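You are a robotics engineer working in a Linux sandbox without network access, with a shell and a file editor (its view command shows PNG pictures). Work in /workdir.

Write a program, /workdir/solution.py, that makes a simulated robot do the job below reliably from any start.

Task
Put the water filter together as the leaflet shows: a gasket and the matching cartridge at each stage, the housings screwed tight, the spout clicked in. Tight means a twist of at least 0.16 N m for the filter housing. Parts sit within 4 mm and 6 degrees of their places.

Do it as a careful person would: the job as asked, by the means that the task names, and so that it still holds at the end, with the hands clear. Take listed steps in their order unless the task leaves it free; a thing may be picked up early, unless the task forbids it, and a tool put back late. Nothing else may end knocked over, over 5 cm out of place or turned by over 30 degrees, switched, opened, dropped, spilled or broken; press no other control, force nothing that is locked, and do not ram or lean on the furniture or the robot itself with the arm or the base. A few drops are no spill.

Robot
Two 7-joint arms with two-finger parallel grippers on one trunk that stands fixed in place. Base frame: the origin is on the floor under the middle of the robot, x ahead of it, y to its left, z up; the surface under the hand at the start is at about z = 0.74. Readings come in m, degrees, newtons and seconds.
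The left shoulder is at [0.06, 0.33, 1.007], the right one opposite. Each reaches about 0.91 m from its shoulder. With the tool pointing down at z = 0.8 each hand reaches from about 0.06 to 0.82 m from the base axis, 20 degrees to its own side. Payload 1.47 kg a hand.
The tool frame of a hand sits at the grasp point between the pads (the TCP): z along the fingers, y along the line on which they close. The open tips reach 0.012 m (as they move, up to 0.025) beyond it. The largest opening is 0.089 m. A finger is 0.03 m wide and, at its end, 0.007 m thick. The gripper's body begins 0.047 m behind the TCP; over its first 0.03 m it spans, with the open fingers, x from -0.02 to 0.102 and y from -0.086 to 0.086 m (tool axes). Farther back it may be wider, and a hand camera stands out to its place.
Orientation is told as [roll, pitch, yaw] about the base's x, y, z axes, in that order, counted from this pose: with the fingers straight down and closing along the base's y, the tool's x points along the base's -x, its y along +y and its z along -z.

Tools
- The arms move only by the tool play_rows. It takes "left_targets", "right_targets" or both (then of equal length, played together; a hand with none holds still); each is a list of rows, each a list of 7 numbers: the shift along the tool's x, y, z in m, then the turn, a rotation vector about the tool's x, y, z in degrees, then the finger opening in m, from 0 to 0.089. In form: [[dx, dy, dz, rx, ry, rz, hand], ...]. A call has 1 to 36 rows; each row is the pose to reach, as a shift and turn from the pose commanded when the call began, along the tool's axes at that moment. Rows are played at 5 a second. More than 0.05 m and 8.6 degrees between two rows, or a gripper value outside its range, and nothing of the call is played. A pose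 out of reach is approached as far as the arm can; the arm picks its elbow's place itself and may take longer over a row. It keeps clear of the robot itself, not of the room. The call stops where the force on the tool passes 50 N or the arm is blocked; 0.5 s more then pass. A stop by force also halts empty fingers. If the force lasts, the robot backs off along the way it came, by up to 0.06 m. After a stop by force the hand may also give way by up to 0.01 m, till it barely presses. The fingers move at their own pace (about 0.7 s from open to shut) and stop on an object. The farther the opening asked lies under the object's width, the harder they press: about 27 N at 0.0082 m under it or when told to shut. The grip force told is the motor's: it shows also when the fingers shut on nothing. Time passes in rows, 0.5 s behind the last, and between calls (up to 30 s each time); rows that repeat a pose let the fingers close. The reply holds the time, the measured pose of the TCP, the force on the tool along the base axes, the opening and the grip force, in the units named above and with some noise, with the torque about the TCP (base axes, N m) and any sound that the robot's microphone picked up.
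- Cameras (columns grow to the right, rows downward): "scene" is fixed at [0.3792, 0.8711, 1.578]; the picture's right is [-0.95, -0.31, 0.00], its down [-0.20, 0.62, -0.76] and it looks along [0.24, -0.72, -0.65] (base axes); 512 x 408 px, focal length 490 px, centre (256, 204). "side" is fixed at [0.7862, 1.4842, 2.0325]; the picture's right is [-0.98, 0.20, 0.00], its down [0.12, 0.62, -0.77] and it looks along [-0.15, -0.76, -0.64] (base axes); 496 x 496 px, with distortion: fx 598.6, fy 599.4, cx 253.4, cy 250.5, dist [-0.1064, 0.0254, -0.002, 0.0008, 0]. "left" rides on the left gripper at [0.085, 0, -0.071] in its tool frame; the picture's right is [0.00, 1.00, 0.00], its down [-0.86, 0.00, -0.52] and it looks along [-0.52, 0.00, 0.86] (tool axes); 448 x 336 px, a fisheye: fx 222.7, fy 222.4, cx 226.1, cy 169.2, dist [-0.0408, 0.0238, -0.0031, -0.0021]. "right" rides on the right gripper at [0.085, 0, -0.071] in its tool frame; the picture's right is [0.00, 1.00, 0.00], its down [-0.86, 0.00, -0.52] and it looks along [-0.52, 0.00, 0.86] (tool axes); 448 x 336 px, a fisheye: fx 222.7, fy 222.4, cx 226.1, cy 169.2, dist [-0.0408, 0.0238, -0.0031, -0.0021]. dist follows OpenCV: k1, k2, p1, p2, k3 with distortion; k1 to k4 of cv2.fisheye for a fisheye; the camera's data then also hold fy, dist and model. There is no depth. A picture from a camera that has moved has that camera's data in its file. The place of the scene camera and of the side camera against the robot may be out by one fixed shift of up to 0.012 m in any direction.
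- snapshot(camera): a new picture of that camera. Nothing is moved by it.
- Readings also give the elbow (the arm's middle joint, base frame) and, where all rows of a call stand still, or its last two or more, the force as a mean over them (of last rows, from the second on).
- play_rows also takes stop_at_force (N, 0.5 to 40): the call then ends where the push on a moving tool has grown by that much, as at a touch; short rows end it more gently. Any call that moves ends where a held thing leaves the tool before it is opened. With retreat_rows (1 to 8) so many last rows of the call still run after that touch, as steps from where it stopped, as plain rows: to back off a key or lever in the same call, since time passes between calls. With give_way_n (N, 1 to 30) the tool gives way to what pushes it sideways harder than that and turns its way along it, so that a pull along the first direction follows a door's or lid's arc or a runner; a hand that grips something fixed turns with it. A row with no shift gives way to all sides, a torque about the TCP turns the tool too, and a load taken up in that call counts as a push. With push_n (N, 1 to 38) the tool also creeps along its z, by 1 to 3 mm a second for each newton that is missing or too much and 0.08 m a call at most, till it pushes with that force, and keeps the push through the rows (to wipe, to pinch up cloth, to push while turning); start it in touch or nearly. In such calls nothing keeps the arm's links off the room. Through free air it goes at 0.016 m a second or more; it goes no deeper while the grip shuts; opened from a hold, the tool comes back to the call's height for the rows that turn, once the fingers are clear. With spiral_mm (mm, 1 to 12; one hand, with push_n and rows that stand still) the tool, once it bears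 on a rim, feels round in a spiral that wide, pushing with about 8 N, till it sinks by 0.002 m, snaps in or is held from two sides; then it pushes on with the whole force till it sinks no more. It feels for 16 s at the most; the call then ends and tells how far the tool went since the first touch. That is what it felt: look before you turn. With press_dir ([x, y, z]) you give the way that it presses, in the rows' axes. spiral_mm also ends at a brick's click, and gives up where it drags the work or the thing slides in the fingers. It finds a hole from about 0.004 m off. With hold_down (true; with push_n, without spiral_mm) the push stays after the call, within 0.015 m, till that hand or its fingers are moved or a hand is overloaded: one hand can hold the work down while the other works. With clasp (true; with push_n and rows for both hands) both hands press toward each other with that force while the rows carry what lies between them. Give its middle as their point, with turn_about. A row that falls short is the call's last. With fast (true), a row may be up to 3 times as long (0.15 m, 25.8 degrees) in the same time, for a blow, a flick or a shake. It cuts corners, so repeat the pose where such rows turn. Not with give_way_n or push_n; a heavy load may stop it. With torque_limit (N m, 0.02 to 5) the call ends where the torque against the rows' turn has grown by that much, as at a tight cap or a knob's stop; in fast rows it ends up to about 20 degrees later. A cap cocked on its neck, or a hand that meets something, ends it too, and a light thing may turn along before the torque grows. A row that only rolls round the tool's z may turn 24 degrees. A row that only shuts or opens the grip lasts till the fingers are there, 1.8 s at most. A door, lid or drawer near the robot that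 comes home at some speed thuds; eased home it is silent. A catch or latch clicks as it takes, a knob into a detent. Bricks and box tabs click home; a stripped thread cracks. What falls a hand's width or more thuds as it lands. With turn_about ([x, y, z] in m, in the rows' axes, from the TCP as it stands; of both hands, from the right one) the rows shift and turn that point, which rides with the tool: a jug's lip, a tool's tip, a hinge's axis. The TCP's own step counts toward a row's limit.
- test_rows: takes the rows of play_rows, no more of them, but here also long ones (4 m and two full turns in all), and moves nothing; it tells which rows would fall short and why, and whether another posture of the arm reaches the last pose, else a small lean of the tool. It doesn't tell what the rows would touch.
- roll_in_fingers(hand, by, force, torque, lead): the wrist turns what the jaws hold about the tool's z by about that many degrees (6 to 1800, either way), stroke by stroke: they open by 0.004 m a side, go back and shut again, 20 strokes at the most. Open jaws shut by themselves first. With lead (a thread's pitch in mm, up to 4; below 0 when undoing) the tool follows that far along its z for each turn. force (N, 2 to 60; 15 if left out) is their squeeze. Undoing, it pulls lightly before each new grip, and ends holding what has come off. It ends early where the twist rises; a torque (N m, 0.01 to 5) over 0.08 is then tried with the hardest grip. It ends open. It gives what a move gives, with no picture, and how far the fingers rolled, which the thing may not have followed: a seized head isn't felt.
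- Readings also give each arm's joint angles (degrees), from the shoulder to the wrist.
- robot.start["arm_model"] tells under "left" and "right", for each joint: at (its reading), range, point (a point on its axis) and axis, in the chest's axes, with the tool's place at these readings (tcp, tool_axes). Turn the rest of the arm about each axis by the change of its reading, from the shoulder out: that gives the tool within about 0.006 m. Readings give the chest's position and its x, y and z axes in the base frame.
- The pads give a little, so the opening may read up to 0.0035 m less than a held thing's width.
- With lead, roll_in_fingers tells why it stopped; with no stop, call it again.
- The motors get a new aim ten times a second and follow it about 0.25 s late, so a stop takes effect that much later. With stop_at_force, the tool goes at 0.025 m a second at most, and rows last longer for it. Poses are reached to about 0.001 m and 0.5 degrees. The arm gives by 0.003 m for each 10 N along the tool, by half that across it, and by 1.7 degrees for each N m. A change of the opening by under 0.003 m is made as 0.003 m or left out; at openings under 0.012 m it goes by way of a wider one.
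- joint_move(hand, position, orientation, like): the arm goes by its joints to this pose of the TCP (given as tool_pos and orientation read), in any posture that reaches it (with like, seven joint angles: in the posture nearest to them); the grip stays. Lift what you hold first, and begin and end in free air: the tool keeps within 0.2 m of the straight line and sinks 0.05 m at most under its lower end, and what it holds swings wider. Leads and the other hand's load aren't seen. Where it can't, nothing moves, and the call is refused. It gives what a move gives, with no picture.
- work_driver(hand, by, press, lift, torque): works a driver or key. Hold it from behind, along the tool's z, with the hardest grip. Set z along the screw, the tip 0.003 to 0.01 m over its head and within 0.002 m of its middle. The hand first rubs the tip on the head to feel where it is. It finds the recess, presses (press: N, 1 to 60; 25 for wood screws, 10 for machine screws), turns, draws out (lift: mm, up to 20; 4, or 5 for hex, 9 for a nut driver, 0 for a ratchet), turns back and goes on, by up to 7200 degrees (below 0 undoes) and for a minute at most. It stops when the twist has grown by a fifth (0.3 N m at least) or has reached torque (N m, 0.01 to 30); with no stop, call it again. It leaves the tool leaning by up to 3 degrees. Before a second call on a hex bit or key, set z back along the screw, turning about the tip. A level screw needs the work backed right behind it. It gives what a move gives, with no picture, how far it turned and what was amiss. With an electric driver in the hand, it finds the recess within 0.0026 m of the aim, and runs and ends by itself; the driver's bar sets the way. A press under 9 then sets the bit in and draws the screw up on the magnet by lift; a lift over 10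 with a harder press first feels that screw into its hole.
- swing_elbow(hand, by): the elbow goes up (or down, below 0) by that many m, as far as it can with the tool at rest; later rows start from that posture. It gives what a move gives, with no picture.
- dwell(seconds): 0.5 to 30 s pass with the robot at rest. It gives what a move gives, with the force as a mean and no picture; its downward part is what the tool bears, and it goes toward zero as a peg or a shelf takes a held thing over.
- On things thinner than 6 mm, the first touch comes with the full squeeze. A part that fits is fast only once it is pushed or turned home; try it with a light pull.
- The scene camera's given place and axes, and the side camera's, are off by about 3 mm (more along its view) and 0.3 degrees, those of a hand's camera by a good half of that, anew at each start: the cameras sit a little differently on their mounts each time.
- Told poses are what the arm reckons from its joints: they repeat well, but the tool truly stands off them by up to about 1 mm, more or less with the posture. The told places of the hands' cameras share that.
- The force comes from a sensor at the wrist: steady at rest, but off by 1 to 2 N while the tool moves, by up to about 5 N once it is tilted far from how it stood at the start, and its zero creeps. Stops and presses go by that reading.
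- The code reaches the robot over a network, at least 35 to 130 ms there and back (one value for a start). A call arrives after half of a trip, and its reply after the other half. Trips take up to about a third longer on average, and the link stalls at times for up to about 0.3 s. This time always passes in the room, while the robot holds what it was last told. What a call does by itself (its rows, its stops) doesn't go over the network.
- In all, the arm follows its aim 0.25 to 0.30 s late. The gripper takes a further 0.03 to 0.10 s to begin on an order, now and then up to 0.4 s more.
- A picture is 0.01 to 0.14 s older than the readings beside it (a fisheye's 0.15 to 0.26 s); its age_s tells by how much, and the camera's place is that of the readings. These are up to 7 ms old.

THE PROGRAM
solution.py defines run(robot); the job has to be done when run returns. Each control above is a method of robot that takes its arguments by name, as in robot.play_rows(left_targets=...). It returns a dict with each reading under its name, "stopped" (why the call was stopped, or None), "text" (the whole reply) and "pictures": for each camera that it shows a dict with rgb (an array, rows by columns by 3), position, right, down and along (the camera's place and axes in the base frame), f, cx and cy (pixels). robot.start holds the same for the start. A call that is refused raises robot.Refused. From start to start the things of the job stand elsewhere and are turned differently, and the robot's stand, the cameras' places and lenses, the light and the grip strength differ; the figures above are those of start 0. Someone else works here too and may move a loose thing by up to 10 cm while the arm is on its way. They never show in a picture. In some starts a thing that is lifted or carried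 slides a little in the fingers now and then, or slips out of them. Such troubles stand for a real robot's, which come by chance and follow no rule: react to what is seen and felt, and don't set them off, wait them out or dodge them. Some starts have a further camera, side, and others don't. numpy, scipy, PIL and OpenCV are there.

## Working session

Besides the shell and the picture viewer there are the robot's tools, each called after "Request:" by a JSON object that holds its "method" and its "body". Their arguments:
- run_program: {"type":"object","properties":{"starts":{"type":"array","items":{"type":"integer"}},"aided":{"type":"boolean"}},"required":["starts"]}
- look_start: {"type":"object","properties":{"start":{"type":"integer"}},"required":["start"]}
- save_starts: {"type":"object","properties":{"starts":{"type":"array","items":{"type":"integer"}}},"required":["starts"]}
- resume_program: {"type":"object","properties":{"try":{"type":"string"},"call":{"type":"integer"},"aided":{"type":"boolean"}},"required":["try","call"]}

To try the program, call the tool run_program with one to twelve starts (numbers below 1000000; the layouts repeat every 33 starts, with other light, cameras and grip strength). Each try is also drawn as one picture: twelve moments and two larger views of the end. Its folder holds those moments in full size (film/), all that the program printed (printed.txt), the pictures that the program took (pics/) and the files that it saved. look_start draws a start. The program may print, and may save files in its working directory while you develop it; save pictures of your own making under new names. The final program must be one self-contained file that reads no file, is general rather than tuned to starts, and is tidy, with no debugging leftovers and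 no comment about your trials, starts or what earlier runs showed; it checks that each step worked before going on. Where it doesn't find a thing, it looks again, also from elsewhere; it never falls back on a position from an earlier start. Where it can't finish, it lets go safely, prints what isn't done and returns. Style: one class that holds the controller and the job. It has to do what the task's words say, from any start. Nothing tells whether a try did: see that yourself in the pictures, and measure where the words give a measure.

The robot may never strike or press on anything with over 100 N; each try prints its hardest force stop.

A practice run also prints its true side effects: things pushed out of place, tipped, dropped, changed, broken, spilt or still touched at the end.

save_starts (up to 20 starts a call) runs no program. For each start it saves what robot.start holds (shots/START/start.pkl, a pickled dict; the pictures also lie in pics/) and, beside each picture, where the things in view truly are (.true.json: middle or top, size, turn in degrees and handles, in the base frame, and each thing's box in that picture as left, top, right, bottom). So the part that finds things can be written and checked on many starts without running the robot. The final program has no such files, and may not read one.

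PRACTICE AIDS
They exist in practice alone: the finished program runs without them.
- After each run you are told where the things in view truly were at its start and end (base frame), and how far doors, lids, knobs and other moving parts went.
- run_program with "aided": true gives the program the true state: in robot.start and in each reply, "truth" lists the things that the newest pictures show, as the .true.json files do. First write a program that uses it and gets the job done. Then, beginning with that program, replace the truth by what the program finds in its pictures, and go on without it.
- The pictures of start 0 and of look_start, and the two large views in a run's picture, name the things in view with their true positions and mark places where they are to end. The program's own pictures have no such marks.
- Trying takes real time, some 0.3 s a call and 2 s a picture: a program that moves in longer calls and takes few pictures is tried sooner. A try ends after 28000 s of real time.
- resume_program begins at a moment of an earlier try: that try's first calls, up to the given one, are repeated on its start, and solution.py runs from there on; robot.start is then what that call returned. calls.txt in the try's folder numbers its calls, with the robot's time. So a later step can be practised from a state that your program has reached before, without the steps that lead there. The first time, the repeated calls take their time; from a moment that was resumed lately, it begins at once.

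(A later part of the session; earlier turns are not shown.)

```bash
cd /workdir && cat src/a_head.py && cat src/c_motion.py
```

```text
"""Puts the three-stage water filter together: gaskets, cartridges, housings, spout.

Lengths are in metres and angles in degrees, in the robot's base frame. A pose is a pair
(position, 3x3 matrix whose columns are the tool's axes).
"""
from contextlib import suppress
from functools import cache
from itertools import product
from types import SimpleNamespace

import cv2
import numpy as np
from scipy.ndimage import gaussian_filter1d
from scipy.spatial.transform import Rotation

UP = np.array([0.0, 0.0, 1.0])
FINGERS_DOWN = np.diag([-1.0, 1.0, -1.0])
HANDS = ("left", "right")

# The arms.
SHOULDER = {"left": np.array([0.06, 0.33, 1.007]), "right": np.array([0.06, -0.33, 1.007])}
PARKING = {"left": np.array([0.38, 0.48, 1.04]), "right": np.array([0.36, -0.42, 1.04])}
WRIST_LENGTH, WRIST_OFFSET, WRIST_BULGE, WRIST_RADIUS = 0.247, 0.076, 0.07, 0.045
MAX_STRETCH, ARM_GIVE = 0.636, 0.0006
WIDE_OPEN, CAMERA_PLACE = 0.089, np.array([0.085, 0.0, -0.071])

# The table and the base. The base's own frame has x to its back and y to its left.
TABLE, TRAY_FLOOR, RIB_TOP = 0.74, 0.744, 0.753
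TABLE_FRONT, TABLE_HALF_WIDTH, LEAFLET_FOOT = 0.44, 0.565, 0.84
BASE_HALF = np.array([0.045, 0.1625])
BASE_TOP, BOSS_TOP, SPIGOT_TOP, SOCKET_TOP = 0.773, 0.787, 0.805, 0.789
STAGES, SOCKET = (0.118, 0.030, -0.058), -0.133
TRAY_HALF, SPOUT_HOLDER = np.array([0.085, 0.135]), np.array([-0.050, 0.044, 0.003])
WOOD = np.array([165.0, 107.0, 59.0])

# The ways to look over a part of the table: from which sides, from how far, and at which x the camera aims.
VIEWPOINTS = (((15, 55, 95), 0.34, 0.70), ((0, 35, 75, 120), 0.3, 0.63))

# The parts: radius and length.
CARTRIDGES = ("sediment", "carbon", "mineral")
CYLINDERS = (*CARTRIDGES, "housing")
SIZE = {"gasket": (0.0275, 0.004), "housing": (0.029, 0.121), "spout": (0.009, 0.187),
        **dict.fromkeys(CARTRIDGES, (0.0175, 0.095))}
ARCH_RADIUS, ARCH_HEIGHT, TUBE_RADIUS = 0.030, 0.152, 0.0046
COUNT = {"tray": 2, "housing": 3, "gasket": 3, **dict.fromkeys(CARTRIDGES, 1), "spout": 1}

# The height of a part's foot: where it hovers over its place, and where it comes to rest there.
HEIGHTS = {"gasket": (0.835, BASE_TOP), "housing": (0.906, 0.7835), "spout": (0.815, 0.7735),
           **dict.fromkeys(CARTRIDGES, (0.832, BOSS_TOP))}
TIGHT_TORQUE, THREAD_PITCH, THREAD_ANGLE = 0.25, 2, 1060

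# The fingers' opening round a part, the opening asked to hold it, and its width between them.
# A ring is taken across where the fingers can reach down past it, and else by its wall.
WALL = "gasket's wall"
OPENINGS = {"gasket": (0.063, 0.0335, 0.034), WALL: (0.019, 0.0, 0.011), "housing": (0.075, 0.04, 0.056),
            "spout": (0.04, 0.0, 0.009), **dict.fromkeys(CARTRIDGES, (0.048, 0.02, 0.035))}

# Ways to hold a part: how far under its top and off its axis, how far the fingers lean, and from which sides.
ALL_ROUND = range(0, 360, 15)
TOP_LEANS = (0, 10, -10, 18, -18, 25, -25)
SIDE_HOLDS = [(drop, 0, way * lean, ALL_ROUND) for way in (1, -1)
              for drop, lean in ((0.025, 45), (0.03, 60), (0.04, 75), (0.04, 90), (0.06, 90), (0.06, 105))]
HOLDS = {"gasket": [(0.002, 0, lean, (0, 180)) for lean in range(0, 21, 4)]
         + [(0.002, aside, lean, ALL_ROUND) for aside in (0.022, -0.022) for lean in (0, 8, 16)],
         "housing": [(0.012, 0, lean, ALL_ROUND) for lean in TOP_LEANS] + SIDE_HOLDS,
         "spout": [(0.015, 0, lean, (0, 180)) for lean in TOP_LEANS[:3]]
         + [(0.085, 0, way * lean, (0, 90, 180, 270)) for way in (1, -1) for lean in (60, 75, 90, 105)],
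         **dict.fromkeys(CARTRIDGES, [(0.005, 0, lean, ALL_ROUND) for lean in TOP_LEANS] + SIDE_HOLDS)}


def other(hand):
    return HANDS[1 - HANDS.index(hand)]


def side_of(hand):
    return 1 if hand == "left" else -1


def unit(v):
    v = np.asarray(v, float)
    return v / (np.linalg.norm(v, axis=-1, keepdims=True) + 1e-12)


def heading(yaw):
    """The level direction at this yaw."""
    a = np.radians(yaw)
    return np.stack([np.cos(a), np.sin(a), np.zeros_like(a)], -1)


def bearing(v):
    return float(np.degrees(np.arctan2(v[1], v[0])))


def turn(axis, angle):
    return Rotation.from_rotvec(unit(axis) * angle, degrees=True).as_matrix()


def turn_between(a, b):
    """The least turn that takes direction a to direction b."""
    axis = np.cross(a, b)
    return turn(axis, np.degrees(np.arctan2(np.linalg.norm(axis), a @ b)))


def angle_between(a, b):
    return float(np.degrees(np.arccos(np.clip(unit(a) @ unit(b), -1, 1))))


def tool_frame(yaw, lean=0.0):
    """Fingers down with the camera behind them, facing `yaw`; the tips lean ahead by `lean`."""
    return Rotation.from_euler("yz", [-lean, yaw], degrees=True).as_matrix() @ FINGERS_DOWN


def at_height(p, z):
    return np.array([p[0], p[1], z])


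def tip_reach(gap):
    """How far the fingertips stand beyond the TCP at this opening."""
    return float(np.interp(gap, [0.035, 0.055, 0.07, 0.089], [0.025, 0.022, 0.019, 0.0124]))


def lattice(xs, ys, zs, radius):
    """Spheres (x, y, z, radius) on a lattice."""
    return np.array([(x, y, z, radius) for x in xs for y in ys for z in zs])


def gripper_spheres(gap):
    """The gripper and its camera as spheres in the tool frame."""
    tip, half = tip_reach(gap), gap / 2
    knuckle = np.array([0, np.interp(gap, [0, 0.04, 0.066, 0.089], [0.042, 0.060, 0.071, 0.078]),
                        tip - np.interp(gap, [0.04, 0.089], [0.075, 0.082]), 0.010])
    across = (-0.0115, -0.004, 0.004, 0.0115)
    side = np.vstack([
        lattice(across, [half + 0.004], [tip - 0.004], 0.0042),
        lattice((-0.008, 0, 0.008), [half + 0.0075], tip - np.linspace(0.015, 0.05, 5), 0.008),
        np.linspace([0, half + 0.008, tip - 0.048, 0.010], knuckle, 5),
        np.linspace(knuckle, [0, 0.045, -0.085, 0.010], 3)])
    body = [lattice((-0.008, 0.017), np.linspace(-0.038, 0.038, 5), (-0.062, -0.08), 0.016),
            lattice([0], (-0.02, 0.02), (-0.105, -0.135), 0.036),
            lattice([-0.038], [0], (-0.095, -0.115), 0.022),
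            lattice([0], [0], (-0.165, -0.2, -0.24, -0.275), WRIST_RADIUS),
            np.linspace([0.093, 0, -0.083, 0.021], [0.045, 0, -0.118, 0.010], 4)]
    return np.vstack([side, side * [1, -1, 1, 1], *body])


def spout_line(count=20):
    """The middle line of the spout's tube: foot at the origin, arch towards -x."""
    a = np.linspace(0, np.pi, count)
    arch = np.stack([ARCH_RADIUS * (np.cos(a) - 1), 0 * a, ARCH_HEIGHT + ARCH_RADIUS * np.sin(a)], -1)
    return np.vstack([np.linspace([0, 0, 0.055], arch[0], count, endpoint=False), arch,
                      np.linspace(arch[-1], arch[-1] - 0.016 * UP, count // 4 + 1)[1:]])


def new_part(kind, foot, axes=None):
    """A part: the middle of its lower end, and its own axes with z along its length."""
    return SimpleNamespace(kind=kind, foot=np.array(foot, float), axes=np.eye(3) if axes is None else axes)


def along(part, distance):
    return part.foot + distance * part.axes[:, 2]


def middle(part):
    return along(part, SIZE[part.kind][1] / 2 if part.kind in SIZE else 0.0)


def lean_of(part):
    return angle_between(part.axes[:, 2], UP)


def part_spheres(part):
    """The part as spheres."""
    radius, length = SIZE[part.kind]
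    if part.kind == "spout":
        local = np.vstack([np.c_[spout_line(12), np.full(27, TUBE_RADIUS + 0.001)],
                           lattice([0], [0], (0.005, 0.012), TUBE_RADIUS),
                           lattice([0], [0], (0.022, 0.034, 0.046), radius)])
    else:
        small = min(0.007, length / 2)
        ring = heading(np.arange(0, 360, 30)) * (radius - small)
        levels = np.linspace(small, length - small, 1 + int(length / 0.015))
        local = np.vstack([np.c_[ring + z * UP, np.full(len(ring), small)] for z in levels])
    return np.c_[part.foot + local[:, :3] @ part.axes.T, local[:, 3]]


def prism_distance(plan, z, low, high):
    """The distance to an upright prism, given the distance to its ground plan."""
    tall = np.maximum(low - z, z - high)
    return np.hypot(np.maximum(plan, 0), np.maximum(tall, 0)) + np.minimum(np.maximum(plan, tall), 0)


def prisms_of(thing, x, y, z):
    """The thing as upright prisms in its own frame: (distance to the ground plan, lowest and highest level)."""
    if thing.kind == "base":
        stage = np.min([np.hypot(x, y - at) for at in STAGES], 0)
        return [(np.maximum(abs(x) - BASE_HALF[0], abs(y) - BASE_HALF[1]), 0, BASE_TOP - TABLE),
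                (stage - 0.022, 0, BOSS_TOP - TABLE), (stage - 0.006, 0, SPIGOT_TOP - TABLE),
                (np.hypot(x, y - SOCKET) - 0.012, 0, SOCKET_TOP - TABLE)]
    if thing.kind == "tray":
        plan = np.maximum(abs(x) - TRAY_HALF[0], abs(y) - TRAY_HALF[1])
        ribs = np.maximum(abs(x + 0.043) - 0.03, abs(np.minimum(abs(y), abs(abs(y) - 0.088)) - 0.012) - 0.002)
        return [(plan, 0, TRAY_FLOOR - TABLE), (np.minimum(abs(plan + 0.002) - 0.002, ribs), 0, RIB_TOP - TABLE)]
    if thing.kind == "spout":
        arch = np.hypot(np.hypot(x + ARCH_RADIUS, np.maximum(z - ARCH_HEIGHT, 0)) - ARCH_RADIUS, y)
        return [(arch - TUBE_RADIUS, 0.13, 1), (np.hypot(x, y) - TUBE_RADIUS, 0, ARCH_HEIGHT),
                (np.hypot(x, y) - 0.012, 0, 0.052)]
    if thing.kind == "cap":
        return [(np.hypot(x, y) - 0.0265, 0.105, 0.119)]
    if thing.kind == "gasket":
        return [(abs(np.hypot(x, y) - 0.025) - 0.0025, 0, SIZE["gasket"][1])]
    return [(np.hypot(x, y) - SIZE[thing.kind][0], 0, SIZE[thing.kind][1])]


def local_coordinates(thing, points):
    return np.moveaxis((points - thing.foot) @ thing.axes, -1, 0)


def distance_to(thing, points):
    """The distance from each point to the thing; below zero inside it."""
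    x, y, z = local_coordinates(thing, points)
    return np.min([prism_distance(plan, z, low, high) for plan, low, high in prisms_of(thing, x, y, z)], 0)


def pose_of(part):
    return part.foot, part.axes


def chained(outer, inner):
    """The pose `inner`, which is given in the frame `outer`, told in that frame's own parent."""
    return outer[0] + outer[1] @ inner[0], outer[1] @ inner[1]


def inverse(pose):
    return -pose[1].T @ pose[0], pose[1].T


def moved(part, pose):
    return new_part(part.kind, *chained(pose, pose_of(part)))


def tool_for(part, load):
    """The pose of the tool at which the load, a part in the tool's frame, lies where this part does."""
    return chained(pose_of(part), inverse(pose_of(load)))


def grasp_of(load):
    """What lies between the fingers: the whole part, or a ring's wall."""
    return WALL if load.kind == "gasket" and abs(load.foot[1]) > 0.012 else load.kind


def handiest(choices):
    """The possible ones among (effort, choice) pairs, from the least effort on."""
    return [choice for effort, choice in sorted(choices, key=lambda entry: entry[0]) if effort < np.inf]

class FilterAssembler:
    """The controller of both arms, what they see, and the job."""

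    def __init__(self, robot):
        self.robot = robot
        self.readings = dict(robot.start)
        self.aim = {hand: self.pose(hand) for hand in HANDS}
        self.opening = {hand: WIDE_OPEN for hand in HANDS}
        self.load = {hand: None for hand in HANDS}
        self.mounting = {hand: np.zeros(6) for hand in HANDS}
        self.table_middle = 0.0
        self.base = None
        self.loose = []
        self.fitted = []
        self.cartridges = CARTRIDGES
        self.last_seen = np.zeros(3)
        self.viewpoints = VIEWPOINTS
        self.rolled = dict.fromkeys(STAGES, 0.0)
        self.setbacks = []
        self.heard = ""

    # ------------------------------------------------------------------ readings and rows

    def pose(self, hand):
        angles = Rotation.from_euler("xyz", self.readings[hand + "_orientation"], degrees=True)
        return np.array(self.readings[hand + "_tool_pos"], float), angles.as_matrix() @ FINGERS_DOWN

    def gap(self, hand):
        return self.readings[hand + "_finger_gap"]

    def joints(self, hand):
        return self.readings[hand + "_joint angles"]

    def held(self, hand):
        """The hand's load where it is now."""
        return moved(self.load[hand], self.pose(hand))

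    def command(self, name, **arguments):
        reply = getattr(self.robot, name)(**arguments)
        self.readings.update(reply)
        self.heard += str(reply.get("heard", ""))
        return reply

    def rows(self, hand, poses):
        start, axes = self.aim[hand]
        rows, last = [], np.zeros(3)
        for p, frame in poses:
            swing = Rotation.from_matrix(axes.T @ frame).as_rotvec(degrees=True)
            last = min((swing, swing - 360 * unit(swing)), key=lambda v: np.linalg.norm(v - last))
            rows.append([*map(float, axes.T @ (p - start)), *map(float, last), float(self.opening[hand])])
        return rows

    def follow(self, hand, poses, **options):
        """Plays the poses as rows. The reply tells under "arrived" whether the last one was reached."""
        while True:
            rows = self.rows(hand, poses[:36])
            count = next((i for i, row in enumerate(rows) if np.linalg.norm(row[3:6]) > 165), len(rows))
            reply = self.command("play_rows", **{hand + "_targets": rows[:count]}, **options)
            self.aim[hand], poses = poses[count - 1], poses[count:]
            reply["arrived"] = not reply["stopped"] and self.lag(hand) < 4
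            if reply["stopped"] or "push_n" in options or self.lag(hand) > 1.5:
                self.aim[hand] = self.pose(hand)
            self.check_load(hand)
            if reply["stopped"] and (not options or self.load[hand] and "held thing left" in reply["stopped"]):
                raise RuntimeError(f"the {hand} arm was stopped: {reply['stopped']}")
            if not poses or not reply["arrived"]:
                return reply

    def grips(self, hand):
        return self.readings[hand + "_finger_force"] > 0.9 and self.gap(hand) > 0.004

    def check_load(self, hand):
        part = self.load[hand]
        if part and not self.grips(hand):
            self.command("dwell", seconds=1.0)
            if not self.grips(hand):
                self.last_seen, self.load[hand] = self.held(hand).foot, None
                raise RuntimeError(f"the {part.kind} slipped out of the fingers")

    def lag(self, hand):
        """How far the tool stands from its aim, in millimetres or in degrees."""
        (p, frame), (aim, aim_frame) = self.pose(hand), self.aim[hand]
        return max(1000 * np.linalg.norm(p - aim), np.degrees(Rotation.from_matrix(frame.T @ aim_frame).magnitude()))

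    def glide(self, hand, p=None, frame=None, step=0.03, rest=0, **options):
        """A short straight move, then `rest` rows standing still."""
        start, axes = self.aim[hand]
        shift = np.zeros(3) if p is None else p - start
        swing = np.zeros(3) if frame is None else Rotation.from_matrix(axes.T @ frame).as_rotvec()
        count = int(max(1, np.ceil(np.linalg.norm(shift) / step), np.ceil(np.degrees(np.linalg.norm(swing)) / 7)))
        poses = [(start + shift * t, axes @ Rotation.from_rotvec(swing * t).as_matrix())
                 for t in np.arange(1, count + 1) / count]
        return self.follow(hand, poses + poses[-1:] * rest, **options)

    def shift(self, hand, by, **options):
        return self.glide(hand, self.aim[hand][0] + by, **options)

    def settle(self, hand, p, frame):
        """Goes to a pose nearby, and makes up for what the arm misses it by."""
        self.glide(hand, p, frame, step=0.015, rest=2)
        for _ in range(3):
            miss = p - self.pose(hand)[0]
            if np.linalg.norm(miss) < 0.0003:
                break
            self.shift(hand, miss, rest=2)

    def set_fingers(self, hand, opening, rest=2):
        self.opening[hand] = opening
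        return self.glide(hand, rest=rest)

    def down(self, hand):
        """The way down in the tool's axes."""
        return [float(v) for v in -self.aim[hand][1][2]]

    # ------------------------------------------------------------------ reach and room

    @staticmethod
    def wrist(hand, p, fingers):
        """How far the arm is stretched, and the way from the tool's axis to the wrist joint."""
        arm = p - WRIST_LENGTH * fingers - SHOULDER[hand]
        inward = unit(np.cross(np.cross(UP, arm), fingers))
        return np.linalg.norm(arm + WRIST_OFFSET * inward, axis=-1), inward

    @staticmethod
    def crosswise(hand, p, fingers):
        """How far the fingers point across the arm's plane; at 1 the wrist locks."""
        return abs((unit(np.cross(UP, p - WRIST_LENGTH * fingers - SHOULDER[hand])) * fingers).sum(-1))

    def reaches(self, hand, p, frame):
        return self.wrist(hand, p, frame[:, 2])[0] <= MAX_STRETCH

    def twist(self, hand, p, frame):
        """The roll of the tool against the arm; the last joint has its stops near 0 and 360."""
        inward = self.wrist(hand, p, frame[:, 2])[1]
        return np.degrees(np.arctan2(-np.cross(inward, frame[:, 0]) @ frame[:, 2], inward @ frame[:, 0])) % 360

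    def twist_now(self, hand):
        twist = self.twist(hand, *self.aim[hand])
        by_joint = 180 + self.joints(hand)[6] * side_of(hand)
        return twist + 360 * round((by_joint - twist) / 360)

    def clearance(self, hand, poses, spheres, ignore=None):
        """The least room at each pose round these spheres, which ride with the tool, and round the wrist joint."""
        places, frames = (np.array(column) for column in zip(*poses))
        fingers = frames[:, :, 2]
        inward = self.wrist(hand, places, fingers)[1]
        joint = places - WRIST_LENGTH * fingers + WRIST_OFFSET * inward
        wrist = np.stack([joint, joint + WRIST_BULGE * side_of(hand) * np.cross(fingers, inward)], 1)
        points = np.hstack([places[:, None] + spheres[:, :3] @ frames.transpose(0, 2, 1), wrist])
        return (self.room(points, ignore) - np.r_[spheres[:, 3], WRIST_RADIUS, WRIST_RADIUS]).min(1)

    def bulk(self, hand):
        """The gripper and its load as spheres."""
        if self.load[hand]:
            return np.vstack([gripper_spheres(self.gap(hand)), part_spheres(self.load[hand])])
        return gripper_spheres(self.opening[hand])

    def room(self, points, ignore=None):
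        """The distance from each point to the table, the leaflet, the fridge or the nearest known thing."""
        x, y, z = np.moveaxis(points - [0, self.table_middle, 0], -1, 0)
        furniture = [prism_distance(TABLE_FRONT - x, z, 0, TABLE),
                     prism_distance(np.maximum(LEAFLET_FOOT + 0.01 - x, abs(y) - 0.35), z, 0, TABLE + 0.27),
                     prism_distance(np.maximum(TABLE_FRONT + 0.07 - x, y + TABLE_HALF_WIDTH + 0.01), z, 0, 2)]
        return np.min(furniture + [distance_to(thing, points) for thing in self.things(ignore)], 0)

    def things(self, but=None):
        """Everything that is known to stand on the table."""
        fitted = [moved(part, pose_of(self.base)) for part in self.fitted if part is not but]
        return [thing for thing in (self.base, *self.loose) if thing and thing is not but] + fitted

    def on_base(self, y, z, x=0.0):
        return self.base.foot + self.base.axes @ [x, y, z - TABLE]

    def seat(self, kind, y):
        """A part as it sits in its place on the base."""
        return new_part(kind, self.on_base(y, HEIGHTS[kind][1]), self.base.axes)

    # ------------------------------------------------------------------ travelling

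    def leg(self, hand, start, end, step, angle_step):
        """Evenly spaced poses from one (position, finger direction, twist) to another."""
        def poses_at(shares):
            p, fingers, twist = (a + (b - a) * shares[:, None] for a, b in zip(start, end))
            fingers = unit(fingers)
            inward = self.wrist(hand, p, fingers)[1]
            x = np.cos(np.radians(twist)) * inward - np.sin(np.radians(twist)) * np.cross(fingers, inward)
            return p, np.stack([x, np.cross(fingers, x), fingers], -1)

        shares = np.linspace(0, 1, 61)
        p, frames = poses_at(shares)
        turns = np.degrees(Rotation.from_matrix(frames[:-1].transpose(0, 2, 1) @ frames[1:]).magnitude())
        effort = np.r_[0, np.cumsum(np.maximum(np.linalg.norm(p[1] - p[0]) / step, turns / angle_step) + 1e-9)]
        marks = np.linspace(0, effort[-1], int(np.ceil(effort[-1])) + 1)[1:]
        return list(zip(*poses_at(np.interp(marks, effort, shares))))

    def drawn_in(self, hand, p, fingers):
        """The point moved towards the shoulder until the arm reaches it."""
        while self.wrist(hand, p, fingers)[0] > MAX_STRETCH - 0.004:
            p = p + 0.005 * unit(at_height(SHOULDER[hand] - p, 0))
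        return p

    def routes(self, hand, start, end, aside):
        """Ways from start to end: straight, over the top, or round by the table's front; after a step aside."""
        for way in heading(np.arange(0, 360, 45.0 if aside else 360.0)):
            out = (start[0] + aside * way, *start[1:])
            yield [start, out, end]
            for height in max(start[0][2], end[0][2]) + np.array([0, 0.02, 0.04, 0.07, 0.1, 0.14, 0.18, 0.24]):
                first, last = [(self.drawn_in(hand, at_height(p, height), fingers), fingers, twist)
                               for p, fingers, twist in (out, end)]
                yield [start, out, first, last, end]
                before = [(np.array([min(p[0], TABLE_FRONT + 0.08), p[1], p[2]]), fingers, twist)
                          for p, fingers, twist in (first, last)]
                yield [start, out, first, *before, last, end]

    def route_is_free(self, hand, route, margin):
        """Whether the route is in reach and keeps the margin; near its ends, a share of the room that there is."""
        bulk = self.bulk(hand)
        ends = [self.clearance(hand, self.leg(hand, stop, stop, 1, 1), bulk)[0] for stop in (route[0], route[-1])]
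        if ends[1] < 0:
            return False
        for a, b in zip(route, route[1:]):
            poses = self.leg(hand, a, b, 0.012, 5)
            places, fingers = np.array([p for p, _ in poses]), np.array([frame[:, 2] for _, frame in poses])
            needed = np.full(len(poses), margin)
            for stop, room in zip((route[0], route[-1]), ends):
                sideways = np.linalg.norm((places - stop[0])[:, :2], axis=1)
                needed = np.minimum(needed, min(0.6 * room, room - 0.001) + 0.2 * np.maximum(sideways - 0.02, 0))
            if (self.wrist(hand, places, fingers)[0].max() > MAX_STRETCH + 0.004
                    or self.crosswise(hand, places, fingers).max() > 0.9
                    or (self.clearance(hand, poses, bulk) < needed).any()):
                return False
        return True

    def arm_can(self, hand, poses):
        picks = np.unique(np.linspace(0, len(poses) - 1, 30).round().astype(int))
        reply = self.robot.test_rows(**{hand + "_targets": self.rows(hand, [poses[i] for i in picks])})
        return "fall short" not in reply["text"]

    def travel(self, hand, p, frame):
        """Takes the tool to the pose by a way that is free and in reach. Tells whether it got there."""
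        if not self.load[hand] and self.is_contorted(hand):
            self.straighten(hand)
        now = self.twist_now(hand)
        twist = self.twist(hand, p, frame)
        twists = sorted((t for t in (twist - 360, twist, twist + 360) if -10 < t < 370), key=lambda t: abs(t - now))
        start = (self.aim[hand][0], self.aim[hand][1][:, 2], now)
        manners = [(0.028, 0), (0.015, 0), (0.005, 0), (0.005, 0.045)] if self.load[hand] else [(0.015, 0), (0.005, 0)]
        for (margin, aside), twist in product(manners, twists):
            free = (route for route in self.routes(hand, start, (p, frame[:, 2], twist), aside)
                    if self.route_is_free(hand, route, margin))
            for route, _ in zip(free, range(3)):
                poses = []
                for a, b in zip(route, route[1:]):
                    if np.linalg.norm(a[0] - b[0]) > 1e-4 or a[2] != b[2] or b is route[-1]:
                        poses += self.leg(hand, a, b, 0.032 if self.load[hand] else 0.045, 8)
                        poses.append(poses[-1])
                if self.arm_can(hand, poses):
                    return self.follow(hand, poses)["arrived"]
        return False

    def swing_to(self, hand, p, frame):
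        """Goes to the pose by the joints, into the posture with the elbow on top. Only for free air."""
        side = side_of(hand)
        like = [-side * bearing(p - SHOULDER[hand]), 25, 0, 90, 0, 65, side * (self.twist(hand, p, frame) - 180)]
        angles = Rotation.from_matrix(frame @ FINGERS_DOWN).as_euler("xyz", degrees=True)
        try:
            reply = self.command("joint_move", hand=hand, position=[float(v) for v in p],
                                 orientation=[float(v) for v in angles], like=[float(v) for v in like])
        except self.robot.Refused:
            return False
        self.aim[hand] = (p, frame)
        if reply["stopped"] or self.lag(hand) > 1:
            self.aim[hand] = self.pose(hand)
        return not reply["stopped"]

    def is_contorted(self, hand):
        """Whether the elbow or the wrist has turned over, or would on the way to pointing down."""
        _, _, upper_arm, _, forearm, wrist, _ = self.joints(hand)
        return abs(upper_arm) > 80 or abs(forearm) > 110 or wrist < 10

    def parking(self, hand):
        twist = np.clip(self.twist_now(hand), 30, 330)
        return PARKING[hand], tool_frame(bearing(PARKING[hand] - SHOULDER[hand]) + twist)

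    def straighten(self, hand):
        p, frame = self.aim[hand]
        self.glide(hand, self.drawn_in(hand, at_height(p, PARKING[hand][2]), frame[:, 2]), rest=1)
        self.swing_to(hand, *self.parking(hand))

    def park(self, hand):
        if not self.load[hand] and np.linalg.norm(self.aim[hand][0] - PARKING[hand]) > 0.02:
            if not self.travel(hand, *self.parking(hand)):
                self.straighten(hand)
```

```bash
cd /workdir && cat src/e_handling.py
```

```text
    # ------------------------------------------------------------------ choosing grips

    def effort(self, hand, p, frame, rise, load, ignore):
        """How awkward it is to stand at this pose, to rise from it and to back off; infinite if it can't be done."""
        crosswise, twist = self.crosswise(hand, p, frame[:, 2]), self.twist(hand, p, frame)
        if crosswise > 0.75 or not self.reaches(hand, p + rise * UP, frame) or not self.reaches(hand, p, frame):
            return np.inf
        poses = [(p + way, frame) for way in (0, rise / 2 * UP, rise * UP, -0.03 * frame[:, 2], -0.06 * frame[:, 2])]
        room = self.clearance(hand, poses, gripper_spheres(OPENINGS[grasp_of(load)][0]), ignore).min()
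        if room < 0.0015:
            return np.inf
        setbacks = sum(who == hand and np.linalg.norm(place - p) < 0.15 and np.trace(axes.T @ frame) > 2.8
                       for who, place, axes in self.setbacks)
        return (2500 * max(0.0, 0.012 - room) + 25 * crosswise ** 2 + 15 * setbacks
                + 0.02 * abs(twist - self.twist_now(hand)) + 0.3 * max(0.0, abs(twist - 180) - 160))

    def grip(self, part, drop, aside, spin, lean):
        """The part as a load, held so that the fingertips are clear of what it rests on."""
        frame, (wide, _, width) = tool_frame(spin, lean), OPENINGS[WALL if aside else part.kind]
        point = aside * frame[:, 1] + [-0.012 * (part.kind == "spout" and abs(lean) < 45), 0, SIZE[part.kind][1] - drop]
        p, axes = chained(pose_of(part), (point, frame))
        sweep = np.outer((1, -1), np.linspace(width / 2 + 0.003, wide / 2 + 0.008, 8)).ravel()
        tips = p + lattice(np.linspace(-0.016, 0.016, 10), sweep, [0.012], 0)[:, :3] @ axes.T
        height = (tips[:, 2] - self.floor_under(tips)).min() - 0.001
        depth = tip_reach(width) - 0.012 - height / max(-axes[2, 2], 0.1)
        depth = max(depth + 0.001, 0.018) if aside else np.clip(depth, 0, 0.022)
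        return new_part(part.kind, *inverse((point - depth * frame[:, 2], frame)))

    def placements(self, hand, load, berth, steepest):
        """The poses of the tool that put this load at the berth, the handiest first."""
        foot, found = berth.foot + 0.03 * UP * (grasp_of(load) == WALL), []
        if angle_between(load.axes[:, 2], -UP) <= steepest:
            for spin in berth.spins:
                pose = tool_for(new_part(load.kind, foot, self.base.axes @ turn(UP, spin)), load)
                found.append((self.effort(hand, *pose, berth.hover - foot[2], load, berth.support), pose))
        return handiest(found)

    def lift_for(self, part):
        """How far a part has to rise to be clear of what it stands on or in."""
        on_base = distance_to(self.base, at_height(part.foot, BASE_TOP)) < 0.001
        return max(0.06 if part.kind == "spout" else 0.02, (HEIGHTS[part.kind][0] - part.foot[2]) * on_base)

    def grip_effort(self, hand, part, load):
        """How awkward it is to take the part as this load; a ring also has to lie well between the pads."""
        (p, frame), by_wall = tool_for(part, load), grasp_of(load) == WALL
        shallowness = max(0.0, middle(load)[2]) * (part.kind == "gasket")
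        if shallowness > 0.029:
            return np.inf
        doubt = 2000 * shallowness + 40 * by_wall + 100 * (shallowness > (0.026 if by_wall else 0.021))
        return (self.effort(hand, p, frame, self.lift_for(part), load, part) + doubt
                + 40 * abs(frame[2, 1]) + 30 * np.linalg.norm(p - SHOULDER[hand]))

    def plans(self, part, berth, steepest):
        """The hands and holds that take the part to the berth, if there is one, the handiest first."""
        found = []
        for drop, aside, lean, spins in HOLDS[part.kind]:
            uphill = {spin: part.axes[2] @ tool_frame(spin, lean) for spin in spins}
            loads = [self.grip(part, drop, aside, spin, lean) for spin, (_, closing, fingers) in uphill.items()
                     if abs(lean) <= steepest and fingers < -0.68 and abs(closing) < 0.3]
            for hand in HANDS:
                picks = [(self.grip_effort(hand, part, load) + 0.4 * abs(lean), load) for load in loads]
                for effort, load in sorted(picks, key=lambda entry: entry[0])[:2]:
                    if effort < np.inf and (not berth or self.placements(hand, load, berth, steepest)):
                        found.append((effort, (hand, load)))
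        return handiest(found)

    def berth(self, kind, y, any_way_round=False):
        """The place on the base that a part is carried to."""
        hover, z = HEIGHTS[kind]
        return SimpleNamespace(kind=kind, y=y, foot=self.on_base(y, BOSS_TOP if kind == "gasket" else z), hover=hover,
                               spins=ALL_ROUND if any_way_round or kind != "spout" else [0], support=self.base)

    def free_spots(self, kind):
        """Places on the table in front of the base where there is room for a part, and both hands can reach it."""
        spots = [np.array([TABLE_FRONT + 0.085, y, TABLE]) for y in (0, -0.08, 0.08, -0.15, 0.15, -0.22, 0.22)]
        return [SimpleNamespace(kind=kind, foot=p, hover=TABLE + 0.025, spins=ALL_ROUND, support=None) for p in spots
                if min(distance_to(thing, p + 0.01 * UP) for thing in self.things()) > 0.05]

    def stands(self, kind):
        """Places where a part can stand while the hand takes a new hold."""
        return [self.berth(kind, SOCKET, any_way_round=True)] if kind == "spout" else self.free_spots(kind)

    # ------------------------------------------------------------------ taking and carrying

    def approach(self, hand, part, load, back):
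        """Stands `back` behind the grip and looks at the part once more. Tells whether the hand got there."""
        p, frame = tool_for(part, load)
        views = self.look_from(hand, p - back * frame[:, 2], frame)
        if views and not self.locate(part, views):
            self.forget(part)
            raise RuntimeError(f"the {part.kind} is not where it was")
        return bool(views)

    def close_on(self, hand, grasp, p, frame):
        """Puts the open fingers round a part, and shuts them; for a ring's wall they go on to what it lies on."""
        (wide, shut, width), fingers = OPENINGS[grasp], frame[:, 2]
        self.settle(hand, p - 0.035 * fingers, frame)
        self.shift(hand, (0.0375 if grasp == WALL else 0.035) * fingers, step=0.005, rest=1, stop_at_force=6)
        if (p - self.pose(hand)[0]) @ fingers > 0.003:
            raise RuntimeError(f"the fingers met something on their way to the {grasp}")
        self.set_fingers(hand, shut, rest=4)
        too_stiff = grasp == "gasket" and self.readings[hand + "_finger_force"] > 8
        if not self.grips(hand) or abs(self.gap(hand) - width) > 0.005 or too_stiff:
            self.set_fingers(hand, wide)
            raise RuntimeError(f"the fingers missed the {grasp}")

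    def is_round_boss(self, part, y):
        """Whether this is a ring that lies round the boss of that stage, or hangs on it."""
        return part.kind == "gasket" and np.linalg.norm((part.foot - self.on_base(y, TABLE))[:2]) < 0.017

    def fetch(self, berth):
        """Picks up a part for the berth, with a grip that serves there or else at a stand. Gives the hand."""
        kind = berth.kind
        if self.missing(kind):
            self.search(kind, self.last_seen)
        parts = sorted((part for part in self.known(kind) if not any(self.is_round_boss(part, y) for y in STAGES)),
                       key=lambda part: (lean_of(part) > 45, np.linalg.norm(part.foot - berth.foot)))
        goals = [(berth, 26)] + [(stand, 110) for stand in self.stands(kind)[:2]] + [(None, 110)]
        for (goal, steepest), part in product(goals, parts):
            self.last_seen = part.foot
            for hand, load in self.plans(part, goal, steepest)[:5]:
                self.opening[hand] = OPENINGS[grasp_of(load)][0]
                near = all(self.approach(hand, part, load, back) for back in (0.13, 0.06))
                if near and self.arm_can(hand, [tool_for(part, load)]):
                    self.forget(part)
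                    self.close_on(hand, grasp_of(load), *tool_for(part, load))
                    self.load[hand] = load
                    self.shift(hand, self.lift_for(part) * UP, step=0.01)
                    return hand
        self.loose = [thing for thing in self.loose if thing.kind != kind]
        raise RuntimeError(f"there is no way to take the {kind}")

    def upright_at(self, hand, foot, frame=None):
        """The pose of the tool, near `frame`, at which its load stands upright with its foot at this place."""
        frame = self.aim[hand][1] if frame is None else frame
        frame = turn_between(frame @ self.load[hand].axes[:, 2], UP) @ frame
        return foot - frame @ self.load[hand].foot, frame

    def prove_hold(self, hand, berth):
        """Touches the table with the load to learn how far it has slid, and looks how it leans.

        Tells whether the hold is good enough to go on with.
        """
        spots = sorted(self.free_spots(berth.kind), key=lambda spot: abs(spot.foot[1] - berth.foot[1]))
        for spot, (_, frame) in product(spots[:3], self.placements(hand, self.load[hand], berth, 32)[:3]):
            if self.travel(hand, *self.upright_at(hand, spot.foot + 0.028 * UP, frame)):
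                slide = self.touch(hand, TABLE)
                self.shift(hand, 0.02 * UP, step=0.01, rest=2)
                return self.inspect_load(hand) and slide < 0.006
        return False

    def hover(self, hand, berth, steepest=32):
        """Holds the load right over its berth. Tells whether this hold allows that.

        A part that can roll is raised over the base's front edge: should it fall there, it tips forward
        and can't roll towards the edge of the table.
        """
        ledge = self.on_base(berth.y, BASE_TOP + 0.012, -BASE_HALF[0] - SIZE[berth.kind][0] / 2)
        for _, frame in self.placements(hand, self.load[hand], berth, steepest)[:4]:
            if berth.kind in CYLINDERS:
                self.travel(hand, *self.upright_at(hand, ledge, frame))
            if self.travel(hand, *self.upright_at(hand, at_height(berth.foot, berth.hover), frame)):
                self.glide(hand, rest=1)
                views = self.check_base(hand)
                if berth.kind == "spout":
                    self.inspect_load(hand)
                elif berth.kind in CYLINDERS and self.load_has_shifted(hand, views):
                    return False
                self.settle(hand, *self.upright_at(hand, self.on_base(berth.y, berth.hover)))
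                return True
        return False

    def touch(self, hand, level):
        """Lowers the load onto a surface at this height. Gives how much lower it hangs than was thought."""
        slide = self.lower(hand, level - 0.014) - level
        self.load[hand].foot = self.load[hand].foot - slide * self.pose(hand)[1][2]
        return slide

    def lower(self, hand, z, step=0.002, force=4):
        """Lowers the load till its foot is at this height or it touches. Gives the height of its foot."""
        self.shift(hand, (z - self.held(hand).foot[2]) * UP, step=step, rest=1, stop_at_force=force)
        return self.held(hand).foot[2]

    def let_go(self, hand):
        """Opens the fingers and draws them off the part. Gives the part."""
        part, grasp = self.held(hand), grasp_of(self.load[hand])
        self.last_seen, self.load[hand] = part.foot, None
        self.set_fingers(hand, OPENINGS[grasp][0], rest=3)
        self.withdraw(hand)
        return part

    def withdraw(self, hand, back=0.06):
        p, frame = self.aim[hand]
        self.glide(hand, self.drawn_in(hand, p - back * frame[:, 2], frame[:, 2]), step=0.012, rest=1)

    def set_down(self, hand):
        """Stands the load on a free spot of the table, or the spout loosely in its socket."""
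        load = self.load[hand]
        for stand in self.stands(load.kind):
            if load.kind == "spout":
                if self.hover(hand, stand, 115):
                    self.find_socket(hand)
                    self.loose.append(self.let_go(hand))
                    return
            elif any(self.travel(hand, p + 0.025 * UP, frame)
                     for p, frame in self.placements(hand, load, stand, 115)[:3]):
                self.glide(hand, rest=1)
                self.inspect_load(hand)
                self.glide(hand, *self.upright_at(hand, stand.foot + 0.015 * UP), rest=1)
                self.lower(hand, TABLE - 0.015)
                self.loose.append(new_part(load.kind, at_height(self.let_go(hand).foot, TABLE)))
                return
        self.lay_down(hand)

    def lay_down(self, hand):
        """Puts the load on a free spot of the table as it hangs, with its top towards the robot if it lies."""
        load, frame = self.load[hand], self.aim[hand][1]
        if lean_of(self.held(hand)) > 45:
            frame = turn(UP, 180 - bearing(frame @ load.axes[:, 2])) @ frame
        spheres = part_spheres(moved(load, (0 * UP, frame)))
        lowest = at_height(spheres.mean(0), (spheres[:, 2] - spheres[:, 3]).min())
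        for spot in self.free_spots(load.kind):
            if self.travel(hand, spot.foot + 0.025 * UP - lowest, frame):
                self.lower(hand, self.held(hand).foot[2] - 0.035)
                self.loose.append(self.let_go(hand))
                return
        raise RuntimeError("there is no place to put the part down")

    def bring(self, berth):
        """Gets a part to hover over the berth, taking a new hold on the way if need be. Gives the hand."""
        for _ in range(4):
            hand = next((hand for hand in HANDS if self.load[hand]), None) or self.fetch(berth)
            if (berth.kind not in CYLINDERS or self.prove_hold(hand, berth)) and self.hover(hand, berth):
                return hand
            self.set_down(hand)
        raise RuntimeError(f"the {berth.kind} can't be brought to its place")
```

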